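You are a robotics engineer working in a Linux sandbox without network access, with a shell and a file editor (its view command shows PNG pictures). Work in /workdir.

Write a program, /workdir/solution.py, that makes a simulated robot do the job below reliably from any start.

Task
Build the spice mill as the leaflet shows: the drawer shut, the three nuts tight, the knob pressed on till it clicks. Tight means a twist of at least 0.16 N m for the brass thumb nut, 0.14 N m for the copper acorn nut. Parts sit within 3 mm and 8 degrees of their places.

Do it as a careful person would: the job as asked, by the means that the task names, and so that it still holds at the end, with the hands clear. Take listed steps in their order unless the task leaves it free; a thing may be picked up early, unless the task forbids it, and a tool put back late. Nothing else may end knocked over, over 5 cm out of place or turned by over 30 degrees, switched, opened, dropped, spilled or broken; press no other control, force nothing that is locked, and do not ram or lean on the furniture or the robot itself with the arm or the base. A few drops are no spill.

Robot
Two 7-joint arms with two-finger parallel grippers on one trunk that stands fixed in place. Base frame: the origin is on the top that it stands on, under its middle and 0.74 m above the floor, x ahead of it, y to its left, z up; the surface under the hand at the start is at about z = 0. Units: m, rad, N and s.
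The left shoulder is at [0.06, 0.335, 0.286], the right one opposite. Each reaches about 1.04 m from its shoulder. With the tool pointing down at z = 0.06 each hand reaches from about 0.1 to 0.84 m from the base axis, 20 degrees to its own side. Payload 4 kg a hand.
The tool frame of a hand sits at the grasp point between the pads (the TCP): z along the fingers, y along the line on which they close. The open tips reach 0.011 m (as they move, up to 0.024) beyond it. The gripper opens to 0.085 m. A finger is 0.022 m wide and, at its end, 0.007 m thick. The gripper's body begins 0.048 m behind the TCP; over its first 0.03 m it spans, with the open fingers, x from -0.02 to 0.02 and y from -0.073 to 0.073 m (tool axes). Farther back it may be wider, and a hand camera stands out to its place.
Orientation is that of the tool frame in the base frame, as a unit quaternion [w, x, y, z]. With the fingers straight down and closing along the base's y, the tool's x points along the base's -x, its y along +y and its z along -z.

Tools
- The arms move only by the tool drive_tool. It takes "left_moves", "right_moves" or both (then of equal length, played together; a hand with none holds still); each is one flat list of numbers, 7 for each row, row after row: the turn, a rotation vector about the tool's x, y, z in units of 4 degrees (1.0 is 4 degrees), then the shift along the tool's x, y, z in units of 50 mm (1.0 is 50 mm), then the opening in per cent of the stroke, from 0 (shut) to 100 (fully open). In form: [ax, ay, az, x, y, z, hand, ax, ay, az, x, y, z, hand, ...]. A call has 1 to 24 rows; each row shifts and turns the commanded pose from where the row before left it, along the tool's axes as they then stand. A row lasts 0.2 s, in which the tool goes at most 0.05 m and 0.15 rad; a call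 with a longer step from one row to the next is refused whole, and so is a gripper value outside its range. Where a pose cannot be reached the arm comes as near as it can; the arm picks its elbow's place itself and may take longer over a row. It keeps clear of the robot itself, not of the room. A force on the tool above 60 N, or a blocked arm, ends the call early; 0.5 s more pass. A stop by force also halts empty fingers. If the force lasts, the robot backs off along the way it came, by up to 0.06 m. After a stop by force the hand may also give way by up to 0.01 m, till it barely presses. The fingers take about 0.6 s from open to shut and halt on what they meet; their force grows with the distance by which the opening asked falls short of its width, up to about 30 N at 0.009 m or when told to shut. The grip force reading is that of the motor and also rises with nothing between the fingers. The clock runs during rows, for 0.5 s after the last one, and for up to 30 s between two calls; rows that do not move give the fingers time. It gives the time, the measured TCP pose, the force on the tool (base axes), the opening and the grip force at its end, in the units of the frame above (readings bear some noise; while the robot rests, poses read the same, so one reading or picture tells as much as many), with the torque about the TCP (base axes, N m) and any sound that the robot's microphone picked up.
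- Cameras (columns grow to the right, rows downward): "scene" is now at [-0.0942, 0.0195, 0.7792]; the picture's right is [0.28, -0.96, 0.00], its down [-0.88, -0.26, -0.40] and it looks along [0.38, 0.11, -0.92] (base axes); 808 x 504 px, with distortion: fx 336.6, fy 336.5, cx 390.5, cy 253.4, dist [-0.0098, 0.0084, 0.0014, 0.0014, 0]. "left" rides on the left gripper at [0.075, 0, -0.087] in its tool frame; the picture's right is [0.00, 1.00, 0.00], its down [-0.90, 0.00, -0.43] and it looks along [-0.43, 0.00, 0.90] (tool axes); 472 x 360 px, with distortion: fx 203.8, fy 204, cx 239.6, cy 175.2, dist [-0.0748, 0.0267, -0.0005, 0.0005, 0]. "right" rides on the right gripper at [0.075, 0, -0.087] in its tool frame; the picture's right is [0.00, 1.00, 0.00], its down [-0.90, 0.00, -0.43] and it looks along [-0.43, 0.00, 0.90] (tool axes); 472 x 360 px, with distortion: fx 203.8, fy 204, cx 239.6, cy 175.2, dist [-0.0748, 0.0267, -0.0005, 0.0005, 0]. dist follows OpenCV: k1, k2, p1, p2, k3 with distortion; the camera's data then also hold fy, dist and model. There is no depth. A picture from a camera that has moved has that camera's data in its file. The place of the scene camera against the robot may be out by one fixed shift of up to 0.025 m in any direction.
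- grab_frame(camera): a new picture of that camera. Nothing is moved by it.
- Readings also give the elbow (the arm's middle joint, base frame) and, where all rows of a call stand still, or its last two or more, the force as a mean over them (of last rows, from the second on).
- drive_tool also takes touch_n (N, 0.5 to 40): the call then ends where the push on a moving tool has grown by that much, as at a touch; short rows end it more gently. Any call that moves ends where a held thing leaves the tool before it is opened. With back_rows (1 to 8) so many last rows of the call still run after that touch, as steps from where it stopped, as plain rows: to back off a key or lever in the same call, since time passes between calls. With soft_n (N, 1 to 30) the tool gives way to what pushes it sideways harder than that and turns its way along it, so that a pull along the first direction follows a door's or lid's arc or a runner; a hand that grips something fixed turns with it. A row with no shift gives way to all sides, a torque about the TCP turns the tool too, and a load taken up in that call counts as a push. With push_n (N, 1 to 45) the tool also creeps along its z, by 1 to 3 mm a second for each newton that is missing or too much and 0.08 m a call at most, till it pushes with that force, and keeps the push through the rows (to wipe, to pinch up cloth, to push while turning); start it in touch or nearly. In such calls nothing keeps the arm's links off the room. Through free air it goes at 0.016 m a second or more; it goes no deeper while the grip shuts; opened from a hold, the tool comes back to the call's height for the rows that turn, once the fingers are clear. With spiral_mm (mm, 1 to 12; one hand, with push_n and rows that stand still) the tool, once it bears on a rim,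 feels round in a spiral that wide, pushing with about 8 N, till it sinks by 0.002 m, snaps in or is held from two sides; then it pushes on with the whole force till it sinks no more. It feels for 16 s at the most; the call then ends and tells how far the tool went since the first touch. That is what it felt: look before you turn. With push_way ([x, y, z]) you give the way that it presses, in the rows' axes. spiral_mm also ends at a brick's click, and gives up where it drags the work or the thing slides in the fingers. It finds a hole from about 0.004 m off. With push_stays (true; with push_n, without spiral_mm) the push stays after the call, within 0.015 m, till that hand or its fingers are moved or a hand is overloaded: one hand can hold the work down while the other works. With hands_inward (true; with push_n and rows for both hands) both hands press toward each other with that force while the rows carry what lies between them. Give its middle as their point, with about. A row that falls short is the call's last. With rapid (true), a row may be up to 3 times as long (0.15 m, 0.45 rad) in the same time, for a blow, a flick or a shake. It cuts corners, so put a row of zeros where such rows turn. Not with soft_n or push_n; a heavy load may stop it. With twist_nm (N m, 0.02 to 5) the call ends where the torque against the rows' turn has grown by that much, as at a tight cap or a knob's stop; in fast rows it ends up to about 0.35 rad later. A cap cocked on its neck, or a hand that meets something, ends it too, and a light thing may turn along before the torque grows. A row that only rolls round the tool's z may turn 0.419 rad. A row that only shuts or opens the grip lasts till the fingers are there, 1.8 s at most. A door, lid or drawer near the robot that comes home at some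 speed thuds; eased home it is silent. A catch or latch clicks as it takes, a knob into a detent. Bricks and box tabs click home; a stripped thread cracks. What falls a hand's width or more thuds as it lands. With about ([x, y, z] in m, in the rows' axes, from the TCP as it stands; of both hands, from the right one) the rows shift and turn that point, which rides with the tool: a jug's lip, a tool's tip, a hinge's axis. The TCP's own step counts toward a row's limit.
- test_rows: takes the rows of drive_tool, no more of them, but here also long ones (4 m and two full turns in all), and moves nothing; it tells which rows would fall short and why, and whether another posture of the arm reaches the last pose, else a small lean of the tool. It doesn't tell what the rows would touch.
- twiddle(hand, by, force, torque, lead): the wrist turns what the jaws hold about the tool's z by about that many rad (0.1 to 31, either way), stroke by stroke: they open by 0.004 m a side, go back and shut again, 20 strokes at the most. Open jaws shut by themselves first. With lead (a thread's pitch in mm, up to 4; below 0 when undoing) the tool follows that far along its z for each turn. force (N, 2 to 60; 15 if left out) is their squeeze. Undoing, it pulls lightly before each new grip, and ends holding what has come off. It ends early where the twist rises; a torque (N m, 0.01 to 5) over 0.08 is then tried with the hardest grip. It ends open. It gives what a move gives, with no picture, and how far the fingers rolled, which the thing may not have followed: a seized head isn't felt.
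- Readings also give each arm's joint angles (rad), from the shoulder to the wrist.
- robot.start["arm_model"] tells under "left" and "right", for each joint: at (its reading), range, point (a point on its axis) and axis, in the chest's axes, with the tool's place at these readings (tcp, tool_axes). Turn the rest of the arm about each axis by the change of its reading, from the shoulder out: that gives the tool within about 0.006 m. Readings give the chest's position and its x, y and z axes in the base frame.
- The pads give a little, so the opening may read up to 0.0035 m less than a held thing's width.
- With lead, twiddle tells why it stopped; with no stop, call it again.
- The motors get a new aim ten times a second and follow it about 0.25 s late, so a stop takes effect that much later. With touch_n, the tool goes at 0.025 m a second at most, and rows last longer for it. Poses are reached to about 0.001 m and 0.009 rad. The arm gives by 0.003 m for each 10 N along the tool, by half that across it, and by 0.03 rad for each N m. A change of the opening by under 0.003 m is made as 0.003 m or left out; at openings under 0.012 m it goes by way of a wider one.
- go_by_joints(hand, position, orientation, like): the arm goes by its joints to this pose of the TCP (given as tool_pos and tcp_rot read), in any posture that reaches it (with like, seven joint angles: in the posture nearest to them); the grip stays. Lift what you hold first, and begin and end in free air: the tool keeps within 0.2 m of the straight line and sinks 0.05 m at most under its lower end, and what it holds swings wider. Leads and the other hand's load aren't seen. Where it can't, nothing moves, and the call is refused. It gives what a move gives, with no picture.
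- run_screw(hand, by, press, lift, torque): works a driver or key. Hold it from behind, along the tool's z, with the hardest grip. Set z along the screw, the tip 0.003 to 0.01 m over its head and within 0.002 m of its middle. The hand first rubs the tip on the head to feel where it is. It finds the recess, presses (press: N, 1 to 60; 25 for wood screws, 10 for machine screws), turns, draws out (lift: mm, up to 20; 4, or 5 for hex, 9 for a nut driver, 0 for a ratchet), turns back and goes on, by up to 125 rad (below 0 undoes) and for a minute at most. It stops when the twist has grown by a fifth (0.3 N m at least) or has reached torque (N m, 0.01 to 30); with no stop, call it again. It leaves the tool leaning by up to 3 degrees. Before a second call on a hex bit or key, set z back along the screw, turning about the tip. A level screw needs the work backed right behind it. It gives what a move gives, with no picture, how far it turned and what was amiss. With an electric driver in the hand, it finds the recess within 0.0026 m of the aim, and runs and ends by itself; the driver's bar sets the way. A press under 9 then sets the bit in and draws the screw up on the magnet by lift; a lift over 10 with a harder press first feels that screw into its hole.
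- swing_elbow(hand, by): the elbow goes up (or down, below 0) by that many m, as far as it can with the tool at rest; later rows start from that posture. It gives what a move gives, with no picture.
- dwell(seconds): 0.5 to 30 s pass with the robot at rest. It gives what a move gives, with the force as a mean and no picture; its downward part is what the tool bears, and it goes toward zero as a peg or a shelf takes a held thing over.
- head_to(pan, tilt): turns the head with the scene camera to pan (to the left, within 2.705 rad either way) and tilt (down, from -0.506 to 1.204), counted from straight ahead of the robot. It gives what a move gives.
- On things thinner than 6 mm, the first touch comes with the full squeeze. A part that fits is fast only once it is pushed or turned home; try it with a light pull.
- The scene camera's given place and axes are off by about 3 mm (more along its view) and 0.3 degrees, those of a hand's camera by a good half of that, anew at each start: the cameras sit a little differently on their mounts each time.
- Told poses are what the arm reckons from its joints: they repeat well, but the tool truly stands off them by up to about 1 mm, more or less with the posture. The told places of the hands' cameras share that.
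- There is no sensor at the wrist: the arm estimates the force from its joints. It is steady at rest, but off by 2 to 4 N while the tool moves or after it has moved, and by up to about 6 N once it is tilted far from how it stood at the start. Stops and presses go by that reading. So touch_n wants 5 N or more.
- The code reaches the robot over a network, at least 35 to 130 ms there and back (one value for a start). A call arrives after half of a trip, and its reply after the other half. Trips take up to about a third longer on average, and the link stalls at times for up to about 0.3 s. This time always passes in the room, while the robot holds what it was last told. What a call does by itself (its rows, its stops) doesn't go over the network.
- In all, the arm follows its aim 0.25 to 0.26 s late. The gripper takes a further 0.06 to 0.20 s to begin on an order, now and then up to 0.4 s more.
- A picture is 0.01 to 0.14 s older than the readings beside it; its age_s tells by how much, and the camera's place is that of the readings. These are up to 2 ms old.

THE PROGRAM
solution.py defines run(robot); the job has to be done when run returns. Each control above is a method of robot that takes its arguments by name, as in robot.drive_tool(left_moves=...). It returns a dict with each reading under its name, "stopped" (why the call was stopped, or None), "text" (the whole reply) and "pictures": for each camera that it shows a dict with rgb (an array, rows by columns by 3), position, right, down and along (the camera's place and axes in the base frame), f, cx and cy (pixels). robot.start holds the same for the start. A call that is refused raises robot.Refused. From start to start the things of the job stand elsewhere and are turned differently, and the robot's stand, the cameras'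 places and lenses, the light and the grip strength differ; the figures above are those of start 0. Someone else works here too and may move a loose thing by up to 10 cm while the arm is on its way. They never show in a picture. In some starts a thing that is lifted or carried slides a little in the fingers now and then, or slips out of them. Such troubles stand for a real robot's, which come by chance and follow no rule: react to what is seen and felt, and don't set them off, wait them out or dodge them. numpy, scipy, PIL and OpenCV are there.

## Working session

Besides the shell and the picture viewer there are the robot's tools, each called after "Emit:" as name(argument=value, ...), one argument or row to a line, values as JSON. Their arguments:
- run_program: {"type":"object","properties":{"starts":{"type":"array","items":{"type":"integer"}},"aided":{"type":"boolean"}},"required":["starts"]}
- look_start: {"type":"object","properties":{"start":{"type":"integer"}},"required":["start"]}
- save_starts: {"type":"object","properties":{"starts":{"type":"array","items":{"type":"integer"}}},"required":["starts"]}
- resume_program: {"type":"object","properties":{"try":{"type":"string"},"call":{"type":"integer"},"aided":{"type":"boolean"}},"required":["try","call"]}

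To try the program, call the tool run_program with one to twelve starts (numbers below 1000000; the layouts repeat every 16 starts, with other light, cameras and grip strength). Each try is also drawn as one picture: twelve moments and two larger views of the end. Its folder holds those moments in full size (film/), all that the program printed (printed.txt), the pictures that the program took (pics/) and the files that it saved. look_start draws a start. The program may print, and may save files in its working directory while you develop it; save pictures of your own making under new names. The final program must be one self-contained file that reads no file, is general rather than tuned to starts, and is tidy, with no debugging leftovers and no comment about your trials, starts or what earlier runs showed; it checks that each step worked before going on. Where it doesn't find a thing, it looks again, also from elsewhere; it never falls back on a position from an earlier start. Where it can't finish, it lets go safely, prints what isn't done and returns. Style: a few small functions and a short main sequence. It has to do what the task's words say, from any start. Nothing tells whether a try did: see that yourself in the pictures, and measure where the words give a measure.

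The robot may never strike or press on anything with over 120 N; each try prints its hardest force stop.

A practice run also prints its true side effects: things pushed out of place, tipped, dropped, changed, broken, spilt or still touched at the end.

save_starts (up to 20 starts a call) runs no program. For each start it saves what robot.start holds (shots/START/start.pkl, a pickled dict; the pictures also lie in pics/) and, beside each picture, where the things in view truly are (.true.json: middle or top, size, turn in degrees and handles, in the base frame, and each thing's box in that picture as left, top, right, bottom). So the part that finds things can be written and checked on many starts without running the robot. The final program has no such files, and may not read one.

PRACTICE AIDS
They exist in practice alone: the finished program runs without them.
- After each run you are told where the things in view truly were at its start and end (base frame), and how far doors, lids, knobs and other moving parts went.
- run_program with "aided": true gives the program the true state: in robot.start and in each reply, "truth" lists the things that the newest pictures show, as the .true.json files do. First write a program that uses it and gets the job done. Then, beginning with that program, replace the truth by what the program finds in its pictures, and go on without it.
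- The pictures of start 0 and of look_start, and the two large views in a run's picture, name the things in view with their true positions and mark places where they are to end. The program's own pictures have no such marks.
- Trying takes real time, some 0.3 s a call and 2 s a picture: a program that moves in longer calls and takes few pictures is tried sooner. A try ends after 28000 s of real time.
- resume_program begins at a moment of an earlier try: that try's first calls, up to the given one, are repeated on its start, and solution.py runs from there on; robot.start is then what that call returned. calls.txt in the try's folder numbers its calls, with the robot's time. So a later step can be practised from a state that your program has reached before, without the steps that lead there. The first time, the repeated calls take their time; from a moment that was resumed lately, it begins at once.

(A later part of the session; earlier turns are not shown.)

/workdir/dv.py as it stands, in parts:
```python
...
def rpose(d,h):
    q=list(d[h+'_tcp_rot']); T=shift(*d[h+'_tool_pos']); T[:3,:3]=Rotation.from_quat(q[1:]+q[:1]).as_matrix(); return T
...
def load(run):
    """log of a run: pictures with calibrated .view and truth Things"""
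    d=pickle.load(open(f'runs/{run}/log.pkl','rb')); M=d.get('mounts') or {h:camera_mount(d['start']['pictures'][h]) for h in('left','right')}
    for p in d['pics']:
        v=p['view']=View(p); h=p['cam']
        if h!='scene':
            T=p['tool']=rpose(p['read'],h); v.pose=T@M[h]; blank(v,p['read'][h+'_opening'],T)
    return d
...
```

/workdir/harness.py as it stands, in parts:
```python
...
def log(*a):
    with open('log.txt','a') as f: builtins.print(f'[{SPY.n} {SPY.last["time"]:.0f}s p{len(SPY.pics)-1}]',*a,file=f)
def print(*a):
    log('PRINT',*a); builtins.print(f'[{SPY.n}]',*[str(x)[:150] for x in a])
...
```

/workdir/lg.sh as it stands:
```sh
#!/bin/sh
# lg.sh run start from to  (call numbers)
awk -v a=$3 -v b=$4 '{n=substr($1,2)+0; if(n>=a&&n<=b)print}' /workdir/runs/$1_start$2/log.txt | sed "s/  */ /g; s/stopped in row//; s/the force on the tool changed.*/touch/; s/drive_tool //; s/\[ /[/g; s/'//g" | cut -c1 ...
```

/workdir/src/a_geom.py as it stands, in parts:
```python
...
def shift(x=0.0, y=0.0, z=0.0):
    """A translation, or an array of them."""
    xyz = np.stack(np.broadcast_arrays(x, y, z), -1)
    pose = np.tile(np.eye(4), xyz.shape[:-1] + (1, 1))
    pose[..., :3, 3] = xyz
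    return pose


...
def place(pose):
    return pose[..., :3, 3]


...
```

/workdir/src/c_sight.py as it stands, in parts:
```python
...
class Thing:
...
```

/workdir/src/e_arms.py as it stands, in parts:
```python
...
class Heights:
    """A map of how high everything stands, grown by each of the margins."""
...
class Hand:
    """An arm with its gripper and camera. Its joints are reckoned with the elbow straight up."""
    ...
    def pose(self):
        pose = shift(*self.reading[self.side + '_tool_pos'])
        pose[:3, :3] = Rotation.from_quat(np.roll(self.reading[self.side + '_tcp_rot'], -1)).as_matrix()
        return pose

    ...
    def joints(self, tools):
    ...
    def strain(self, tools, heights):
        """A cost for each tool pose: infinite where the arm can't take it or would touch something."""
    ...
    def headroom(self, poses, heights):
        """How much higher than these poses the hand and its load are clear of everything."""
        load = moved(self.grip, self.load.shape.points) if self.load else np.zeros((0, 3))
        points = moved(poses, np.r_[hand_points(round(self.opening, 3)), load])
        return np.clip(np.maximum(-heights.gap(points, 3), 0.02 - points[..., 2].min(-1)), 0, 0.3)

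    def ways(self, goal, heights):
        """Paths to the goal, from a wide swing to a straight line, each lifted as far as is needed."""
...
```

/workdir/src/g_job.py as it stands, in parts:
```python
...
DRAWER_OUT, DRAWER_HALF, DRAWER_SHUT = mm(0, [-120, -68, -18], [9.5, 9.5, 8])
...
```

```bash
cd /workdir && cat > t11.py <<'E'
from dv import *
class R: pass
for r,idx in((16,range(28,38)),(24,range(82,88)),(22,range(52,56))):
    d=pickle.load(open(f'runs/026_start{r}/log.pkl','rb')); R.start=d['start']; H={h:Hand(R,h) for h in('left','right')}
    for i in idx:
        p=d['pics'][i]; h=p['cam']; T=rpose(p['read'],h); print(r,i,p['n'],h,place(T).round(2),np.array(p['read'][h+'_joint angles']).round(2),H[h].joints(T).round(2))
    if r==16:
        p=d['pics'][34]; th=[Thing(a,b) for a,b,c in p['things']]; box=[t for t in th if t.kind=='box'][0]; dr=[t for t in th if t.kind=='drawer'][0]
        h=H['right']; T=rpose(p['read'],'right'); T[2,3]=.0528; h.load=dr; h.grip=inv(T)@dr.pose; rd=dict(p['read']); rd['right_tool_pos']=place(T)+(0,0,.02); rd['right_opening']=.056; h.reading=rd
        Hs=Heights([t for t in th if t is not dr]); g=box.pose@DRAWER_OUT@inv(h.grip); g=shift(z=h.headroom(g,Hs))@g
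        for w in h.ways(g,Hs): print(len(w),place(w[-1]),np.minimum(h.strain(w,Hs),30).mean(),h.joints(w)[[0,len(w)//2,-1]].round(2))
print(p['read'].keys())
E
python t11.py
```

```text
16 28 143 left [ 0.44 -0.07  0.11] [ 0.91  0.77  0.19  1.39 -0.15  1.    1.14] [-0.81  0.77  1.38  0.    0.99  1.03]
16 29 155 right [0.22 0.37 0.11] [ 1.13  1.02 -0.5   0.96  0.46  0.99 -0.07] [-1.32  0.96  0.98  0.05  0.94 -0.2 ]
16 30 159 right [0.22 0.37 0.06] [ 1.13  1.07 -0.48  1.02  0.48  0.89 -0.09] [-1.32  1.02  1.03  0.06  0.84 -0.21]
16 31 168 right [0.4  0.17 0.05] [ 0.88  0.82 -0.22  1.56  0.43  0.55 -0.55] [-1.01  0.81  1.56 -0.12  0.52  0.31]
16 32 177 right [0.39 0.17 0.07] [ 0.9   0.78 -0.2   1.6   0.43  0.52 -0.58] [-1.02  0.76  1.61 -0.15  0.49  0.36]
16 33 182 right [0.4  0.17 0.12] [ 0.83  0.88 -0.32  1.15  0.27  1.15 -0.37] [-0.98  0.86  1.16 -0.    1.12  0.2 ]
16 34 186 right [0.4  0.17 0.07] [ 0.83  0.94 -0.3   1.2   0.29  1.03 -0.38] [-0.98  0.92  1.21 -0.    1.01  0.2 ]
16 35 202 right [0.4  0.17 0.05] [ 0.88  0.95 -0.2   1.22  0.18  0.99 -0.3 ] [-0.97  0.94  1.22  0.01  0.98  0.18]
16 36 209 right [0.4  0.17 0.07] [ 0.88  0.95 -0.2   1.12  0.17  1.13 -0.29] [-0.97  0.94  1.13  0.01  1.12  0.18]
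16 37 220 left [ 0.17 -0.22  0.21] [ 1.13  0.71 -0.47  1.21  0.31  1.28 -0.27] [-1.37  0.66  1.22 -0.01  1.25 -0.05]
21 [ 0.6078 -0.116   0.6623] 7.1943451263111164 [[-0.98  0.87  1.18 -0.    1.09  0.2 ]
 [-0.68  0.81  0.76 -0.    1.57  0.42]
 [-0.37  0.71  0.   -0.    2.43  0.64]]
21 [ 0.6078 -0.116   0.6623] 5.733009798284379 [[-0.98  0.87  1.18 -0.    1.09  0.2 ]
 [-0.68  0.73  0.97 -0.    1.44  0.42]
 [-0.37  0.71  0.   -0.    2.43  0.64]]
21 [ 0.6078 -0.116   0.6623] 4.297886634896871 [[-0.98  0.87  1.18 -0.    1.09  0.2 ]
 [-0.68  0.66  1.1  -0.    1.38  0.42]
 [-0.37  0.71  0.   -0.    2.43  0.64]]
24 82 556 left [0.39 0.31 0.03] [ 0.03  0.58 -0.04  2.24  0.06  0.33 -0.01] [-0.07  0.58  2.24 -0.01  0.33  0.06]
24 83 565 left [ 0.49 -0.06  0.17] [ 0.62  0.77 -0.24  1.18  0.18  1.22  0.  ] [-0.74  0.75  1.19  0.    1.21  0.12]
24 84 575 left [ 0.49 -0.06  0.18] [ 0.56  0.77 -0.36  1.18  0.26  1.24  0.67] [-0.74  0.74  1.19 -0.    1.22  0.84]
24 85 579 left [ 0.49 -0.06  0.21] [ 0.68  0.72 -0.13  1.12  0.09  1.3  -0.19] [-0.74  0.72  1.12  0.    1.3  -0.13]
24 86 606 left [ 0.21 -0.16  0.21] [ 1.    0.61 -0.47  1.41  0.28  1.19 -0.19] [-1.28  0.56  1.43  0.    1.16  0.03]
24 87 610 left [ 0.51 -0.07  0.21] [ 0.66  0.8  -0.16  0.99  0.12  1.36 -0.53] [-0.73  0.79  1.    0.    1.35 -0.47]
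22 52 378 right [ 0.66 -0.29  0.03] [ 0.01  0.97 -0.13  1.22  0.13  0.95  0.01] [-0.07  0.97  1.23  0.    0.95 -0.1 ]
22 53 387 right [ 0.35 -0.06  0.17] [ 0.47  0.4  -0.36  1.87  0.17  0.91 -0.11] [-0.74  0.37  1.88  0.01  0.9  -0.06]
22 54 395 right [ 0.35 -0.06  0.18] [ 1.6   0.65  1.34  1.91 -0.7   1.16 -3.06] [-0.74  0.35  1.88  0.    0.91 -2.48]
22 55 400 right [ 0.35 -0.07  0.19] [ 1.49  1.38  2.17  1.91 -1.16  2.05 -3.06] [-0.73  0.32  1.88  0.01  0.93 -1.92]
dict_keys(['stopped', 'time', 'left_tool_pos', 'left_tcp_rot', 'left_ft_force', 'left_torque', 'left_opening', 'left_grasp_force', 'left_joint angles', 'left_elbow', 'right_tool_pos', 'right_tcp_rot', 'right_ft_force', 'right_torque', 'right_opening', 'right_grasp_force', 'right_joint angles', 'right_elbow', 'right hand out of reach, approached as far as the arm can', "right joints allow a turn about the tool's z of", 'chest position', 'chest axes', 'head pan, tilt'])
```

```bash
cd /workdir && ./lg.sh 026 23 250 266 230; for k in spindle ring hopper pillar bridge "thumb nut" crank "acorn nut" knob; do echo "== $k"; for r in runs/026*; do grep -A8 "carry $k" $r/log.txt | awk -v r=${r##*t} '/carry/{if(s)print s; s=r" "; match($0,/err.*/); s=s substr($0,RSTART+4); d=0} /see_mill/&&!d{match($0,/err[^]]*]/); s=s" box"substr($0,RSTART+4,RLENGTH-4); d=1} /lower/{s=s" L"$(NF-2)"/"$NF} /spiral/{s=s" SP"} /put_down/{s=""} /check_seated/{match($0,/ 0\.[0-9]* moved/); s=s" ok"substr($0,RSTART,5); print s; s=""} END{if(s)print s}' | grep box | sed 's/  */ /g; s/\[ /[/g'; done | tr '\n' ';' ; echo; done
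```

```text
[251 400s p36] pick ring 0.39 moved [0.3 -0.5 0. ] 0.0 err [-0.1 -1.3 -0.3]
[255 406s p36] pick ring left cost 6.7 tilt 30 w 0.0483 [0.527 0.2582 0.0565]
[260 414s p37] carry ring 0.42 moved [-0.7 0.4 -0. ] 0.0 err [-1.5 1.1 -0.2]
[260 414s p37] see_mill box 0.43 moved [0.2 -0.3 0.6] 0.0 err [0.6 0.3 0.1] yaw 0.3
[264 424s p37] left {touch_n: 6} [0.3042, 0.1209, 0.1084] [-0.9, -2.9, -1.3] 0.0483  11 (left hand): touch
[264 424s p37] lower left 10.6 tilt 30
[265 430s p37] left {push_n: 8, spiral_mm: 4} [0.3008, 0.1224, 0.1021] [-0.7, -2.9, 0.1] 0.0483  2 (left hand): it sank and bears again, or is held from two sides; the commanded pose [-0.0035, 0.0014, -0.006]
[266 431s p37] left {touch_n: 6} [0.3008, 0.1224, 0.1021] [-0.6, -2.5, -0.1] 0.0483  3 (left hand): touch
== spindle
17 [0.9 -2.4 0.7] tilt 0.3/2 box[-0.1 -0.6 -0.1] L-0.2/60 ok 0.30;22 [-0.7 -0.9 1. ] tilt 0.9/1 box[-1.1 0.2 -0.1] L-0.1/75 ok 0.33;23 [0.2 0.7 1.4] tilt 0.5/2 box[0.4 0.3 0.5] L-0.0/75 ok 0.41;24 [0.3 0.7 0.1] tilt 3.6/5 box[-0.3 -0.7 -0.1] L-0.1/87 ok 0.46;26 [-0.2 -2.3 -0.2] tilt 0.2/2 box[0.1 -0.2 -0.2] L-0.5/45 ok 0.32;27 [0. -0.5 -1. ] tilt 2.8/1 box[-1.4 2. -1.6] L0.4/72 ok 0.23;28 [-1. 1.1 -1.6] tilt 1.1/1 box[-0.5 -0.6 -0.7] L-0.9/59 ok 0.28;29 [-0.3 -0.4 0.9] tilt 0.6/1 box[0.4 -0.6 -0.2] L0.3/59 ok 0.33;30 [0. -0.1 0.2] tilt 0.5/1 box[0.4 -0.3 -0.7] L0.6/46 ok 0.41;31 [0.1 1.3 1. ] tilt 0.5/2 box[0.7 0.1 0.3] L0.3/59 ok 0.31;
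== ring
17 [-1.5 -0.3 -0.7] box[-0.3 -0.4 -0.5] L10.7/15 SP;22 [-1.5 -0.5 -0.2] tilt 0.2/1 box[-0.4 1.3 -0.2] L-0.6/30 ok 0.32;23 [-1.5 1.1 -0.2] box[0.6 0.3 0.1] L10.6/30 SP ok 0.20;24 [1.1 -1.9 -0.5] box[-1.1 -0.8 -0.3] L10.8/30 SP ok 0.27;26 [-0.3 0.4 0.5] box[0.1 -0.4 -0.2] L-0.1/30 ok 0.41;27 [-2. 0.6 -0.7] box[0.1 0.1 -0.3] L-1.1/30 ok 0.38;28 [-2.1 -0.3 -1.2] box[0.5 -0.8 -0.9] L10.3/30 SP ok 0.47;29 [-0.5 0.7 -0.1] box[0.4 -0.8 -0.3] L10.8/30 SP ok 0.28;30 [0.4 0.7 -0.5] box[1. -0.3 0.1] L-0.8/30 ok 0.27;31 [-1.9 0.8 -0.2] box[-0. 0.5 0.6] L-0.9/30 ok 0.34;
== hopper
22 [-1.3 -0.5 -1.2] box[-0.6 1.2 -0.6] L-0.6/15 ok 0.48;23 [-0.7 0.9 -1.3] box[0.7 0.3 0.1] L10.2/30 SP ok 0.11;24 [-0.3 -0.2 0.4] tilt 0.4/1 box[-0.5 -1.5 0.1] L-0.5/0 ok 0.37;26 [-0.1 -0. -0. ] tilt 0.3/1 box[1.1 0.1 -0.9] L1.0/15 ok 0.35;27 [-0.6 0.8 -0.7] box[-0.9 0.8 -0.4] L-0.6/0 ok 0.39;28 [-0.1 -0.4 0.1] box[1.2 -1. 0. ] L-0.8/15 ok 0.52;29 [0.3 -1.1 0.3] box[1.7 -0.8 -0.2] L0.1/0 ok 0.37;30 [0.2 -0.1 -0.5] box[1.2 -0. -0.3] L0.1/0 ok 0.38;31 [1.2 1. -1.4] box[0.5 -0.8 0.8] L-2.4/30 ok 0.29;
== pillar
22 [-0.7 -0.3 -1. ] box[-0.9 0.7 -1. ] L-0.4/15 ok 0.35;22 [-1.1 0.4 -0.4] box[-1.3 0.2 -0.5] L-0.5/15 ok 0.18;23 [-0.4 0.2 -0.2] tilt 0.2/1 box[0.8 0.9 0.1] L-0.3/0 ok 0.45;23 [0.3 -0.1 -0.2] box[-0. 0.8 0.1] L35.1/15 SP;23 [0. 0.4 -0.1] tilt 0.2/1 box[1.9 0.7 -0.4] L34.7/0 SP;23 [-0. -0. -0.2] tilt 0.4/1 box[-0.4 0.6 -0.9] L36.3/0 SP;23 [1.7 -0.3 1.1] box[0.6 1.1 -0.7] L37.3/0 SP;23 [1.5 0.4 -0.5] box[1. 0.6 -0.5] L34.7/0 SP;23 [1.4 -0.3 -0.7] box[1.3 0.8 -0.5] L34.6/0 SP;24 [0.2 -0.1 -0.1] box[-1.3 -0.7 -1.4] L0.7/15 ok 0.32;24 [-0.7 -0.4 -0. ] box[0.4 -1.2 -0.1] L-0.3/0 ok 0.36;26 [0.3 -0.6 0.3] box[1.1 -0.2 -0. ] L-0.7/0 ok 0.42;26 [0.5 -0.3 0.2] box[1.4 -0.3 -0.7] L-0.0/0 ok 0.39;27 [-0.7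 0.3 -1.2] box[-0.7 0.5 0.3] L-1.4/0 ok 0.31;27 [-1.1 0.8 -1.6] box[-0.1 -0.1 0.1] L50.8/15 SP ok 0.34;28 [-0.4 -0.7 -0.8] box[0.4 -0.9 -0.5] L-1.1/0 ok 0.31;28 [0.3 -0.4 0. ] box[1.3 -0.7 -1.4] L0.6/15 ok 0.33;29 [-0.3 0.1 -0.4] box[0.9 0.1 -1.2] L0.2/0 ok 0.34;29 [0.3 -0.2 0.3] box[0.8 0.1 -0.7] L0.3/15 ok 0.30;30 [-0.5 -0.7 -0.6] tilt 0.3/1 box[1.2 -0.8 0. ] L-0.6/0 ok 0.32;30 [0.1 0.4 0.4] box[-0.1 -0.2 -0.3] L-0.2/0 ok 0.32;31 [-0.1 0.5 -0.6] box[-0.1 -0.3 -0.6] L53.4/15 SP ok 0.36;31 [0.2 0.2 0.5] tilt 0.2/1 box[1. -0.2 -0. ] L-0.3/15 ok 0.26;
== bridge
22 [-0.3 -0.1 0.4] yaw -0.4 box[-0.7 0.6 -0.8] L0.4/0 ok 0.31;24 [0.6 -1.4 1. ] yaw -0.0 box[0.1 -0.1 -0.8] L1.0/16 ok 0.36;26 [0.1 -0.1 0.4] yaw -0.0 box[1.2 -0.3 -0.7] L0.3/15 ok 0.32;27 [-0.3 -0. 0.1] yaw -0.5 box[1. 0.1 -0.5] L-0.5/15 ok 0.27;28 [1.3 0. 0.9] yaw 0.4 tilt 0.5/1 box[1.1 -0.6 -0.3] L0.4/15 ok 0.32;29 [-0.1 0.3 0.1] yaw 0.3 box[1. -0.8 -0.6] L0.0/15 ok 0.27;30 [0.2 0.2 0.4] yaw 0.1 box[0.2 -0.5 -0.4] L0.5/15 ok 0.28;31 [0.5 0.8 0.3] yaw 0.4 box[-0.1 -0.3 -0.6] L0.4/15 ok 0.29;
== thumb nut
22 [-0.8 -0.4 0.2] box[-0.4 0.2 -1. ] L0.2/0 ok 0.20;24 [-0.7 0.4 -0.3] box[0.1 -0.4 -0.1] L-1.3/0 ok 0.35;26 [0.3 0.6 0.7] box[0.7 0.5 -0.6] L-0.1/0 ok 0.42;26 [0.5 2.3 -1.1] tilt 0.3/1 box[0.3 1.4 -1.6] L0.0/0 ok 0.39;27 [-1.5 0.6 -0.7] tilt 0.2/1 box[-0.5 1.2 0.1] L-1.7/0 ok 0.44;27 [-0.3 -0.2 0.2] box[0.4 -0.7 -0.7] L0.0/0 ok 0.41;28 [-0.1 0.2 0.1] box[0.4 -0.4 0.1] L-1.3/0 ok 0.46;28 [-0.6 -0.1 -0.9] box[0.3 0.5 -0.3] L-1.0/0 ok 0.43;29 [0. -0.5 -0.1] box[1.1 -0.5 0.1] L-1.5/0 ok 0.37;29 [-0.5 0.1 0.4] box[0.7 -0.2 0.7] L-1.6/0 ok 0.38;30 [-0.7 -0.3 0.3] box[-0. -0.4 -0.4] L-0.5/0 ok 0.36;30 [-0.3 0.2 0.5] box[0.4 0. 0.5] L-1.6/0 ok 0.41;31 [0.5 0.6 -0.4] box[-0.1 -0.5 -0.4] L-0.6/0 ok 0.39;31 [0.2 0.4 0.5] tilt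 0.5/1 box[0.8 0. 0. ] L-0.4/0 ok 0.37;
== crank
26 [0. -0.6 0.1] yaw -0.3 tilt 0.2/1 box[0.8 -0.3 -0.7] L-1.0/0 ok 0.21;27 [0.1 0.6 0.1] yaw 0.6 box[-1. 0.6 -0.5];27 [-0.3 0.4 -0.4] yaw -0.1 tilt 0.5/1 box[-0.2 -1.4 -0.6] L-0.4/1 ok 0.12;28 [-0.1 0.8 0.8] yaw 0.6 tilt 1.3/1 box[1.1 -0.8 0.4] L-1.1/1 ok 0.25;29 [0. 0.1 0.3] yaw 0.0 box[0.1 0.6 -0.2] L-0.6/0 ok 0.17;30 [-0.3 -0.3 0.5] yaw -0.8 box[0.3 0.4 0.4] L-2.1/1;30 [-0.2 -0.3 -0.4] yaw 0.1 box[0.4 -0.4 0.4] L-1.3/0 ok 0.19;
== acorn nut
26 [-0.2 -0.8 -0.9] box[1.4 -0.2 0. ] L-1.7/0 ok 0.26;27 [-0.8 0.4 -0.5] tilt 0.5/1 box[0.4 -1. -0.5] L-0.9/0 ok 0.21;28 [-1.3 -0.7 -1.2] box[0. -0.6 -0.8] L-0.6/0 ok 0.36;29 [1.6 -0.1 -0.1] box[0.7 0.4 -0. ] L-0.7/0 ok 0.25;30 [-1.2 -1.3 -0.4] tilt 0.3/1 box[0.3 0.3 0. ] L-1.0/0 ok 0.31;
== knob
26 [0.6 1. -0.4] box[0.3 0.4 -1. ] L-2.4/1 ok 0.48;28 [-0.7 0. -0.1] box[0.9 -0.8 -0.4] L-2.3/0 ok 0.52;29 [-0.4 -0.1 0.1] box[0.7 -0.8 -0.1] L3.9/1 ok 0.02;30 [-0.3 0.1 -0.1] box[0.7 0.1 -0.1] L-2.3/0 ok 0.51;
```

```bash
cd /workdir && cat t10.py; echo 27; ./lg.sh 026 27 555 570 200;  ./lg.sh 026 27 645 732 200
```

```text
# in-hand fit test: horizontal error of the foot, relative to truth
from dv import *
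from collections import defaultdict
S=[]
for r in sorted(sum([glob.glob(f'runs/{a}_*') for a in sys.argv[1:]],[])):
    d=pickle.load(open(r+'/log.pkl','rb'))
    for i,p in enumerate(d['pics']):
        if 'carry' in p['why'] and p['cam'] in p['loads']:
            h=p['cam']; k,g=p['loads'][h]; T=rpose(p['read'],h); v=View(p); v.pose=T@d['mounts'][h]; blank(v,p['read'][h+'_opening'],T)
            C=[tthing(x) for x in p['truth'] if NAMES.get(x['name'])==k]
            if C and k not in('box','drawer') and tilt(T@g)<20: S.append((r[14:],i,k,g,T,v,min(C,key=lambda x:norm(x.middle-place(T)))))
for lee in ((0,0,0),(.0025,0,.0008)):
    R=defaultdict(list)
    for r,i,k,g,T,v,x in S:
        t=Thing(k,T@g); long=t.shape.radius>.04 and k!='hopper'
        q=fit(t,[v],(*lee,0,.06*long,.04*(k=='bridge')),frame=shift(*place(T @ shift(z=0.017))) @ turn('z', np.degrees(np.arctan2(-T[0,1], T[1,1]))),tries=4000) if any(lee) else 0
        R[k].append(1000*norm((t.middle-x.middle)[:2]))
    print(lee,*[f'{k[:5]} {np.mean(e):.1f}/{max(e):.1f}' for k,e in sorted(R.items())])
ims=[]
for r,i,k,g,T,v,x in S:
    if k=='spindle':
        t=Thing(k,T@g); p=pickle.load(open(f'runs/{sys.argv[1]}_start{r}/log.pkl','rb'))['pics'][i]
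        q=fit(t,[v],(.003,0,.003,0,.06,0),frame=T@shift(z=.017),tries=4000); print(r,i,round(q,2),(1000*(t.middle-x.middle)@T[:3,:3]).round(1),round(tilt(t.pose),1),round(tilt(x.pose)))
        v.free[:]=1; ims.append(draw(p,v,[t],f=3.6,size=760)[:,255:505])
cv2.imwrite('v/sp.png',np.hstack(ims[:6]))
27
[555 1250s p70] pick crank 0.38 moved [-1.9 0.5 0. ] 0.5 err [-2.2 1. -0.1] yaw 0.7
[559 1253s p71] pick crank 0.46 moved [-0.5 -0.2 0. ] 0.2 err [-2.7 0.8 -0.1] yaw 0.5
[563 1258s p71] pick crank right cost 0.7 tilt 0 w 0.018 [0.371 0.1003 0.0472]
[567 1263s p72] carry crank 0.35 moved [0.2 0.4 0.2] 0.5 err [0.1 0.6 0.1] yaw 0.6
[567 1263s p72] see_mill box 0.17 moved [-0.1 0. -0. ] 0.0 err [-1. 0.6 -0.5] yaw 8.7
[567 1263s p72] PRINT crank on: the mill is no longer where it was
[646 1386s p86] see_mill box 0.32 moved [-0.1 0.1 -0.5] 0.0 err [0.1 -1.2 -1. ] yaw -0.1
[646 1386s p86] check_seated crank 0.12 moved [-1.2 -0.7 -0.9] 5.2 err [1.2 2.9 2.1] yaw 3.7 tilt 4.7/6
[650 1391s p87] see_mill box 0.32 moved [0.1 0.4 -0.7] 0.1 err [-0.5 -1.3 -1.2] yaw -0.1
[650 1391s p87] check_seated crank 0.19 moved [-0.7 -0.3 -8.2] 9.7 err [1.2 3.3 -5.4] yaw 0.5 tilt 8.0/6
[651 1391s p88] see_crank crank 0.15 moved [-5. -2.1 0. ] 8.6 err [-3.1 1.5 2.8] yaw -2.7 tilt 0.0/6
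[651 1391s p88] see_crank crank 0.17 moved [0.1 0. 0. ] 0.2 err [-3. 1.5 2.8] yaw -2.4 tilt 0.0/6
[651 1391s p88] STEP acorn nut on
[656 1398s p89] pick acorn nut 0.33 moved [-0.8 -0.3 0. ] 0.0 err [0.1 0.3 -0.4]
[660 1401s p90] pick acorn nut 0.28 moved [-0.3 -0.1 0. ] 0.0 err [-0.2 0.2 -0.4]
[666 1408s p90] pick acorn nut left cost 3.2 tilt 0 w 0.0208 [0.659 0.0898 0.047 ]
[670 1412s p91] carry acorn nut 0.21 moved [-0.3 0.2 -0.5] 0.0 err [-0.8 0.4 -0.5] tilt 0.5/1
[670 1412s p91] see_mill box 0.31 moved [-0. -0. 0.] 0.1 err [0.4 -1. -0.5] yaw -0.1
[675 1418s p91] lower left -0.9 tilt 0
[682 1464s p91] twiddle left {} [0.4995, -0.0156, 0.1843] [1.1, 2.8, 1.4] 0.0308 None 6.999 
[692 1481s p92] see_mill box 0.30 moved [-0.1 0.2 -0.5] 0.0 err [0.4 -0.3 -1. ] yaw -0.0
[692 1481s p92] check_seated acorn nut 0.21 moved [-0.3 -0.1 -1.7] 0.0 err [-0.9 1.6 -2.2] tilt 0.0/1
[692 1481s p92] STEP acorn nut tight
[696 1484s p93] see_mill box 0.33 moved [-0. 0. -0.1] 0.0 err [0.7 -0.6 -0.6] yaw -0.0
[708 1568s p93] twiddle left {} [0.5006, -0.0152, 0.1777] [1.5, -0.1, 1.0] 0.03 None 16.057 
[713 1589s p93] twiddle left {} [0.4993, -0.0116, 0.1742] [2.4, 2.1, 0.3] 0.0 the grip shut on nothing 0.0 
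[718 1595s p93] twiddle left {} [0.4994, -0.0151, 0.1788] [0.8, 2.1, 0.8] 0.0 the jaws are shut, and hold nothing 0.0 
[721 1599s p93] twiddle left {} [0.4994, -0.0154, 0.1804] [0.4, 2.4, 0.9] 0.0 the jaws are shut, and hold nothing 0.0 
[724 1603s p93] twiddle left {} [0.4994, -0.0155, 0.1799] [1.3, 2.9, 1.4] 0.0 the jaws are shut, and hold nothing 0.0 
[725 1605s p93] twiddle left {} [0.4994, -0.0155, 0.1799] [1.3, 2.8, 1.4] 0.0 the jaws are shut, and hold nothing 0.0 
[731 1619s p93] PRINT acorn nut tight: the acorn nut did not come tight
```

```bash
cd /workdir && grep -h -i "overload\|above 60\|blocked\|76" runs/026_start27/log.txt | grep -v "moved" | cut -c1-220| head; ./lg.sh 026 27 380 552 170 | grep -v "pick\|carry\|lower\|see_mill\|check_s"; for r in 26 28 29 30; do echo $r; ./lg.sh 026 $r 0 900 150 | grep "twiddle\|drift\|STEP.*tight" | sed 's/{}//; s/the twist at the wrist rose to the torque asked for/ROSE/; s/\[[^]]*\] \(0\.0[0-9]*\) /\1 /' ; done
```

```text
[194 376s p30]    drive_tool right {'touch_n': 6} [0.4907, -0.0303, 0.0997] [1.5, -0.8, 0.8] 0.01 stopped in row 12 (right hand): the force on the tool changed by as much as was asked; the commanded  
[194 376s p30]   lower left 0.4 tilt 72
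[426 810s p60]    twiddle right {} [0.4377, -0.0076, 0.1452] [-1.4, 2.6, 1.2] 0.034 None 16.057 
[470 944s p64]   put_down [0.4761 0.1439 0.    ]
[530 1134s p69]    twiddle left {} [0.5332, 0.0223, 0.1444] [1.6, -0.3, 4.1] 0.0228 the force on the tool passed its limit at 76 N (the readings are from after the stop); the commanded 0.0 
[576 1274s p73]    drive_tool right {'touch_n': 6} [0.3458, 0.0204, 0.027] [0.5, 1.5, 0.5] 0.018 stopped in row 5 (right hand): the force on the tool changed by as much as was asked; the commanded   
[576 1274s p73]   lower left -0.2 tilt 1
[736 1627s p93]    drive_tool left {} [0.4827, 0.1974, 0.3147] [1.6, 1.1, 0.6] 0.0848 stopped in row 15 (left hand): the arm was blocked (forearm on something outside); the commanded pos  
[741 1632s p93]    drive_tool left {} [0.481, 0.1971, 0.322] [0.1, 2.4, -0.1] 0.0848 stopped in row 3 (left hand): the arm was blocked (forearm on something outside); the commanded pose  
[746 1636s p93]    drive_tool left {} [0.4801, 0.2002, 0.3278] [2.0, 2.0, 0.4] 0.0848 stopped in row 3 (left hand): the arm was blocked (forearm on something outside); the commanded pose  
[405 713s p58] twiddle right {} [0.4379, -0.0074, 0.1521] [0.6, 1.6, -0.6] 0.0348 None 6.999 
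[409 717s p59] STEP first thumb nut tight
[422 745s p60] left {touch_n: 6} [0.5527, 0.0215, 0.098] [0.5, 2.1, 1.9] 0.0  7 (left hand): touch
[423 747s p60] left {push_n: 14} [0.5529, 0.0213, 0.0979] [-3.0, 4.4, 14.0] 0.0 None 
[426 810s p60] twiddle right {} [0.4377, -0.0076, 0.1452] [-1.4, 2.6, 1.2] 0.034 None 16.057 
[427 812s p60] drift right [1.351, 1.492, 2.061, 1.597, -1.454, 2.046, -3.063]
[431 890s p60] twiddle right {} [0.4385, -0.0098, 0.1436] [-1.4, 2.4, 0.2] 0.0348 the twist at the wrist rose to the torque asked for 13.334 
[440 909s p60] STEP second thumb nut on
[470 944s p64] put_down thumb nut 0.42 moved [0.6 0.7 0. ] 1.7 err [-1.2 0.6 -0.4]
[470 944s p64] put_down [0.4761 0.1439 0. ]
[501 1018s p67] twiddle left {} [0.5384, -0.0234, 0.153] [0.6, 0.8, 0.9] 0.0348 None 6.999 
[505 1021s p68] STEP second thumb nut tight
[518 1051s p69] right {touch_n: 6} [0.4257, -0.0539, 0.098] [-0.4, 1.2, 0.8] 0.0  7 (right hand): touch
[519 1053s p69] right {push_n: 14} [0.4261, -0.0538, 0.0979] [-2.6, -1.5, 13.6] 0.0 None 
[524 1118s p69] twiddle left {} [0.5388, -0.0235, 0.1462] [0.7, 0.6, 1.5] 0.0344 None 15.708 
[530 1134s p69] twiddle left {} [0.5332, 0.0223, 0.1444] [1.6, -0.3, 4.1] 0.0228 the force on the tool passed its limit at 76 N (the readings are from after the stop); th
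[535 1205s p69] twiddle left {} [0.5459, -0.0318, 0.1449] [0.4, 1.7, 0.4] 0.0335 the twist at the wrist rose to the torque asked for 14.434 
[544 1226s p69] STEP crank on
26
[361 628s p49] twiddle left  [0.2788, -0.0982, 0.1536] 0.0353 None 6.999 
[365 633s p50] STEP first thumb nut tight
[380 722s p51] twiddle left  [0.2793, -0.0983, 0.1457] 0.0343 None 16.057 
[380 722s p51] drift left [0.476, 0.888, -1.154, 1.604, 0.852, 1.23, 2.915]
[381 724s p51] drift left [0.522, 1.538, -2.053, 1.611, 1.515, 2.044, 3.063]
[385 814s p51] twiddle left  [0.2788, -0.0965, 0.1443] 0.0343 None 14.905 
[389 832s p51] twiddle left  [0.2792, -0.0967, 0.1474] 0.0341 ROSE 0.803 
[421 904s p54] twiddle left  [0.3783, -0.0855, 0.152] 0.0341 None 6.999 
[425 908s p55] STEP second thumb nut tight
[444 1000s p56] twiddle left  [0.3785, -0.0861, 0.1443] 0.0343 None 16.057 
[449 1089s p56] twiddle left  [0.3772, -0.0846, 0.1451] 0.0343 ROSE 13.771 
[524 1238s p64] twiddle right  [0.3271, -0.0897, 0.1832] 0.0312 None 6.999 
[533 1254s p65] STEP acorn nut tight
[547 1344s p66] twiddle right  [0.3264, -0.0902, 0.1777] 0.0312 None 16.581 
[552 1434s p66] twiddle right  [0.3236, -0.0924, 0.1762] 0.0319 ROSE 13.788 
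28
[411 671s p57] twiddle right  [0.3588, 0.0938, 0.154] 0.0347 None 6.999 
[415 674s p58] STEP first thumb nut tight
[432 764s p59] twiddle right  [0.3583, 0.0936, 0.1464] 0.0344 None 16.232 
[432 764s p59] drift right [1.468, 0.78, 0.906, 1.508, -0.63, 1.169, -3.067]
[433 766s p59] drift right [1.571, 1.485, 2.049, 1.511, -1.494, 2.049, -3.061]
[437 851s p59] twiddle right  [0.3596, 0.0924, 0.1459] 0.0333 ROSE 12.898 
[468 926s p62] twiddle right  [0.4449, 0.1438, 0.1553] 0.0344 None 6.999 
[472 929s p63] STEP second thumb nut tight
[490 1020s p64] twiddle right  [0.4455, 0.1439, 0.1463] 0.0339 None 15.533 
[495 1101s p64] twiddle right  [0.446, 0.1434, 0.1474] 0.0333 ROSE 13.963 
[603 1291s p76] twiddle right  [0.4026, 0.1176, 0.1843] 0.0317 None 6.999 
[613 1307s p77] STEP acorn nut tight
[630 1394s p78] twiddle right  [0.402, 0.1187, 0.1766] 0.0307 None 15.708 
[636 1491s p78] twiddle right  [0.4017, 0.1181, 0.1785] 0.0307 ROSE 14.696 
29
[125 212s p18] drift right [0.297, 0.714, -0.922, 1.834, 0.689, 0.955, 1.609]
[359 605s p48] twiddle right  [0.4674, -0.0518, 0.1549] 0.0344 None 6.999 
[363 609s p49] STEP first thumb nut tight
[379 699s p50] twiddle right  [0.467, -0.0517, 0.1478] 0.0344 None 16.057 
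[380 701s p50] drift right [1.248, 1.484, 2.061, 1.614, -1.447, 2.047, -3.058]
[384 789s p50] twiddle right  [0.4664, -0.054, 0.1458] 0.0348 ROSE 13.771 
[419 879s p53] twiddle left  [0.468, 0.0454, 0.1558] 0.0348 None 6.999 
[423 882s p54] STEP second thumb nut tight
[441 974s p55] twiddle left  [0.4682, 0.0457, 0.1477] 0.0348 None 16.232 
[446 1057s p55] twiddle left  [0.4658, 0.0463, 0.1471] 0.0344 it turns too hard, or the strokes slip, at about 0.23 N m 13.23 
[450 1099s p55] twiddle left  [0.4677, 0.0466, 0.1503] 0.0344 ROSE 3.875 
[558 1305s p67] twiddle right  [0.4688, -0.0076, 0.1841] 0.0316 None 6.999 
[567 1319s p68] STEP acorn nut tight
[581 1404s p69] twiddle right  [0.4688, -0.0084, 0.1783] 0.0312 None 16.232 
[586 1465s p69] twiddle right  [0.4764, -0.0176, 0.1718] 0.0516 it turns too hard, or the strokes slip, at about 0.17 N m 2.793 
[591 1530s p69] twiddle right  [0.4666, -0.0106, 0.1782] 0.0312 None 16.232 
[596 1617s p69] twiddle right  [0.4675, -0.0182, 0.1719] 0.0516 ROSE 8.901 
30
[389 652s p49] twiddle right  [0.388, -0.0691, 0.1546] 0.034 None 6.999 
[393 656s p50] STEP first thumb nut tight
[409 746s p51] twiddle right  [0.3885, -0.069, 0.1463] 0.0345 None 16.406 
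[409 746s p51] drift right [1.372, 0.663, 1.096, 1.857, -0.677, 1.07, -3.06]
[410 748s p51] drift right [1.388, 1.478, 2.1, 1.871, -1.304, 2.047, -3.06]
[414 834s p51] twiddle right  [0.3924, -0.075, 0.145] 0.0345 ROSE 13.526 
[454 919s p54] twiddle left  [0.414, 0.0236, 0.1549] 0.0347 None 6.999 
[458 922s p55] STEP second thumb nut tight
[475 1012s p56] twiddle left  [0.4139, 0.0221, 0.1491] 0.0345 None 16.232 
[480 1096s p56] twiddle left  [0.4121, 0.0238, 0.1471] 0.0345 ROSE 13.23 
[676 1425s p81] twiddle right  [0.4022, -0.0255, 0.1835] 0.0315 None 6.999 
[686 1441s p82] STEP acorn nut tight
[701 1529s p83] twiddle right  [0.4008, -0.0245, 0.178] 0.032 None 16.406 
[706 1549s p83] twiddle right  [0.399, -0.0282, 0.1763] 0.0 the grip shut on nothing 0.0 
[710 1555s p83] twiddle right  [0.4023, -0.0241, 0.1804] 0.0 the jaws are shut, and hold nothing 0.0 
[711 1557s p83] twiddle right  [0.4023, -0.0241, 0.1804] 0.0 the jaws are shut, and hold nothing 0.0 
[712 1559s p83] twiddle right  [0.4023, -0.0241, 0.1804] 0.0 the jaws are shut, and hold nothing 0.0 
[713 1562s p83] twiddle right  [0.4023, -0.0241, 0.1804] 0.0 the jaws are shut, and hold nothing 0.0 
[787 1776s p92] twiddle right  [0.4196, -0.0347, 0.1799] 0.0313 it turns too hard, or the strokes slip, at about 0.23 N m 13.474 
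[791 1792s p92] twiddle right  [0.4266, -0.0327, 0.1805] 0.0313 ROSE 0.035 
[793 1805s p92] twiddle right  [0.426, -0.0325, 0.1804] 0.0313 ROSE 0.192 
```

View /workdir/runs/026_start27/film.png

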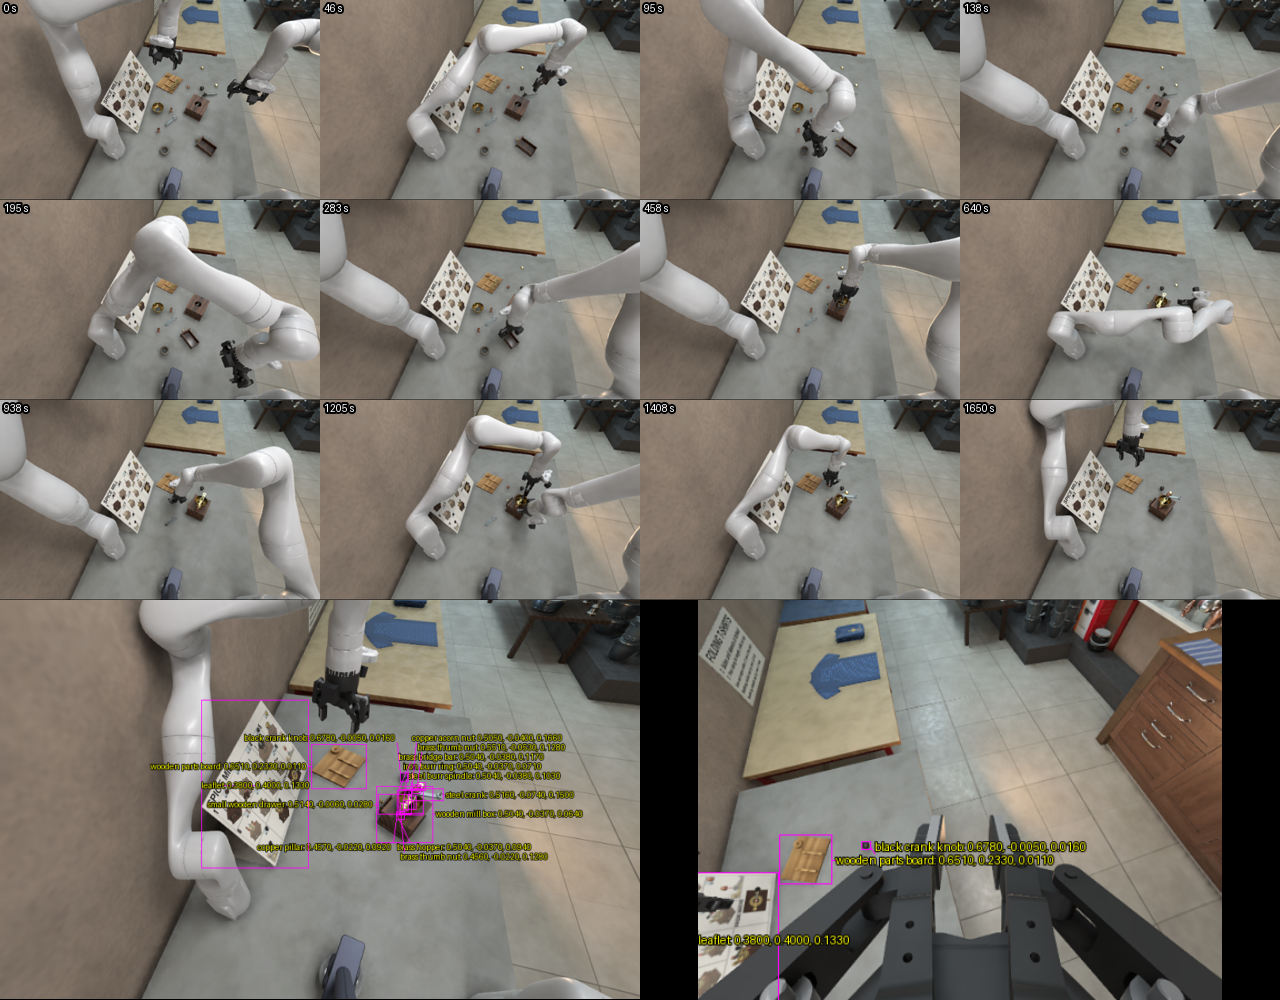

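```bash
cd /workdir && for r in 26 27 28 29 30; do grep -h "push_n': 4" runs/026_start$r/log.txt | sed "s/^/$r /; s/  */ /g; s/drive_tool//" | cut -c1-120; done; ./lg.sh 026 29 596 783 150 | grep -v "survey\|inspect\|see_mill\|pick" | cut -c1-150| tail -22; ./lg.sh 026 26 553 700 150 | grep -v "survey\|inspect\|see_mill\|pick"; echo 19; ./lg.sh 026 19 285 310 170
```

```text
26 [489 1161s p59]  right {'push_n': 4} [0.3276, -0.0918, 0.1687] [-0.1, -1.5, 3.5] 0.018 None 
27 [641 1380s p85]  left {'push_n': 4} [0.4984, -0.0167, 0.1688] [0.0, 1.5, 1.7] 0.018 None 
28 [527 1147s p67]  right {'push_n': 4} [0.4033, 0.1175, 0.1695] [-0.3, -1.3, 1.8] 0.0179 None 
29 [484 1158s p58]  right {'push_n': 4} [0.4678, -0.0027, 0.1749] [-1.1, -0.1, 2.0] 0.018 None 
29 [485 1163s p58]  right {'push_n': 4} [0.4677, -0.0024, 0.1698] [-0.9, 0.5, 4.0] 0.018 None 
30 [521 1157s p59]  right {'push_n': 4} [0.4013, -0.0266, 0.1768] [0.3, -0.6, 2.3] 0.0179 None 
30 [522 1162s p59]  right {'push_n': 4} [0.4015, -0.0266, 0.1769] [1.0, -2.7, 5.3] 0.0179 None 
30 [609 1307s p72]  right {'push_n': 4} [0.402, -0.0259, 0.1687] [-0.8, -1.9, 4.3] 0.0179 None 
[642 1689s p73] see_crank crank 0.09 moved [-0.7 -0.2 0. ] 1.2 err [-27.7 -22.3 3.5] yaw -55.7 tilt 0.0/5
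[653 1705s p74] see_crank crank 0.06 moved [10.4 1.1 0. ] 16.8 err [-21.8 -12. 3.5] yaw -39.5 tilt 0.0/6
[653 1705s p74] see_crank crank 0.07 moved [-0.1 -0. 0. ] 0.1 err [-21.9 -12.1 3.5] yaw -39.6 tilt 0.0/6
[664 1719s p75] see_crank crank 0.06 moved [10.8 1.2 0. ] 17.3 err [-15.1 -5.2 3.6] yaw -23.8 tilt 0.0/5
[664 1719s p75] see_crank crank 0.09 moved [-0.4 -0.1 0. ] 0.6 err [-15.5 -5.3 3.6] yaw -24.4 tilt 0.0/5
[671 1730s p75] PRINT crank along the box: the crank does not turn
[723 1822s p84] see_crank crank 0.09 moved [16.2 3.1 0. ] 26.5 err [0.6 1.7 4. ] yaw 2.2 tilt 0.0/5
[723 1822s p84] see_crank crank 0.37 moved [-1.1 -0.5 0. ] 2.0 err [-0.5 1.2 4. ] yaw 0.3 tilt 0.0/5
[734 1836s p85] see_crank crank 0.18 moved [11.9 1.5 0. ] 19.1 err [0.4 1.5 3.8] yaw 2.7 tilt 0.0/5
[734 1836s p85] see_crank crank 0.33 moved [-0.5 -0.2 0. ] 0.9 err [-0.1 1.4 3.8] yaw 1.8 tilt 0.0/5
[745 1852s p86] see_crank crank 0.35 moved [-0.3 0. 0. ] 0.5 err [0.4 0.9 3.9] yaw 0.4 tilt 0.0/5
[745 1852s p86] see_crank crank 0.35 moved [0.1 -0. 0. ] 0.1 err [0.4 0.9 3.9] yaw 0.5 tilt 0.0/5
[745 1852s p86] STEP knob on
[766 1877s p89] carry knob 0.54 moved [0.4 0.4 0.4] 0.0 err [-0.4 -0.1 0.1]
[766 1877s p89] see_crank crank 0.30 moved [0.1 -0. 0. ] 0.2 err [0.3 1.2 3.9] yaw 0.9 tilt 0.0/5
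[766 1877s p89] see_crank crank 0.30 moved [0.1 -0. 0. ] 0.1 err [0.4 1.2 3.9] yaw 0.9 tilt 0.0/5
[769 1881s p89] left {touch_n: 6} [0.4639, -0.0928, 0.1935] [-0.9, 1.8, 1.8] 0.028  8 (left hand): touch
[769 1881s p89] lower left 3.9 tilt 1
[773 1885s p90] check_seated knob 0.02 moved [0.3 -0.3 -2.6] 0.0 err [-6.4 -2.6 -1.9] tilt 0.0/38
[778 1896s p91] check_seated knob 0.12 moved [1. 0.1 4.3] 0.0 err [-6.8 -3.2 4.4] tilt 0.0/38
[783 1907s p92] check_seated knob 0.04 moved [0.4 -0.4 5.4] 0.0 err [-7.5 -2.2 6.3] tilt 0.0/38
[783 1907s p92] PRINT knob on: the knob is not on its seat
[560 1449s p66] STEP crank along the box
[565 1458s p67] see_crank crank 0.39 moved [1.9 -1.6 0. ] 3.9 err [-0. -0.9 0.6] yaw 0.4 tilt 0.0/1
[565 1458s p67] see_crank crank 0.38 moved [0. -0. 0.] 0.0 err [-0. -0.9 0.6] yaw 0.4 tilt 0.0/1
[576 1477s p68] see_crank crank 0.33 moved [-0. -0.1 0. ] 0.1 err [0.4 0.3 0.6] yaw 0.6
[576 1477s p68] see_crank crank 0.33 moved [0. 0. 0.] 0.0 err [0.4 0.3 0.6] yaw 0.6
[587 1492s p69] see_crank crank 0.29 moved [-0. 0.2 0. ] 0.3 err [1.8 0.2 0.5] yaw 0.3 tilt 0.0/1
[587 1492s p69] see_crank crank 0.29 moved [-0. 0. 0.] 0.0 err [1.8 0.2 0.5] yaw 0.3 tilt 0.0/1
[587 1492s p69] STEP knob on
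[611 1534s p72] carry knob 0.49 moved [0. -0.1 -0.2] 0.0 err [0.6 1. -0.4]
[611 1534s p72] see_crank crank 0.29 moved [-0.1 0.5 0. ] 0.7 err [1.5 0.5 -0. ] yaw 0.3 tilt 0.0/1
[611 1534s p72] see_crank crank 0.29 moved [-0. 0. 0.] 0.0 err [1.5 0.5 -0. ] yaw 0.3 tilt 0.0/1
[616 1540s p72] lower left -2.4 tilt 1
[620 1544s p73] check_seated knob 0.48 moved [0.6 0.9 -2.1] 0.0 err [-0.2 2. -2.4]
[620 1544s p73] STEP knob clicked home
[627 1557s p74] left {push_n: 14} [0.2512, -0.1003, 0.2074] [1.3, -0.5, 13.6] 0.0 None 
[628 1559s p74] left {push_n: 22} [0.2512, -0.1019, 0.2061] [-0.2, 1.0, 22.4] 0.0 None 
[628 1559s p74] heard: snap
[629 1561s p74] STEP crank still along the box
[633 1565s p75] see_crank crank 0.29 moved [0.1 -1.2 0. ] 1.9 err [1.2 0.5 0.3] yaw -0.0 tilt 0.0/1
[633 1565s p75] see_crank crank 0.28 moved [-0. 0. 0.] 0.0 err [1.2 0.5 0.3] yaw -0.0 tilt 0.0/1
[633 1565s p75] STEP drawer still shut
[652 1604s p77] shut_drawer drawer 0.31 moved [0.3 -2.2 0. ] 0.0 err [-0.2 -1.9 -0.8] yaw 0.2
[660 1618s p77] END cpu 48.472273699
19
[285 444s p45] pick drawer 0.42 moved [0.9 -0.1 0. ] 0.3 err [0.4 -0.6 -0.9] yaw -0.1
[289 446s p46] pick drawer 0.39 moved [0.3 0.6 0. ] 0.2 err [0.6 0.1 -0.9] yaw -0.3
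[294 453s p46] pick drawer right cost 0.5 tilt 0 w 0.0559 [0.1204 0.1535 0.0519]
[298 458s p47] carry drawer 0.40 moved [-0. -1.8 0.5] 0.8 err [0.6 -1.2 0.2] yaw -0.2 tilt 0.6/1
[298 458s p47] see_mill box 0.18 moved [-0.9 -0.6 -0. ] 0.8 err [1.7 -5.9 -0.5] yaw 6.6
[309 476s p48] see_mill box 0.15 moved [-0.4 -0.8 -0.7] 0.3 err [4.6 17.8 -1.2] yaw 4.5
[309 476s p48] PRINT drawer in and shut: the mill is no longer where it was
```

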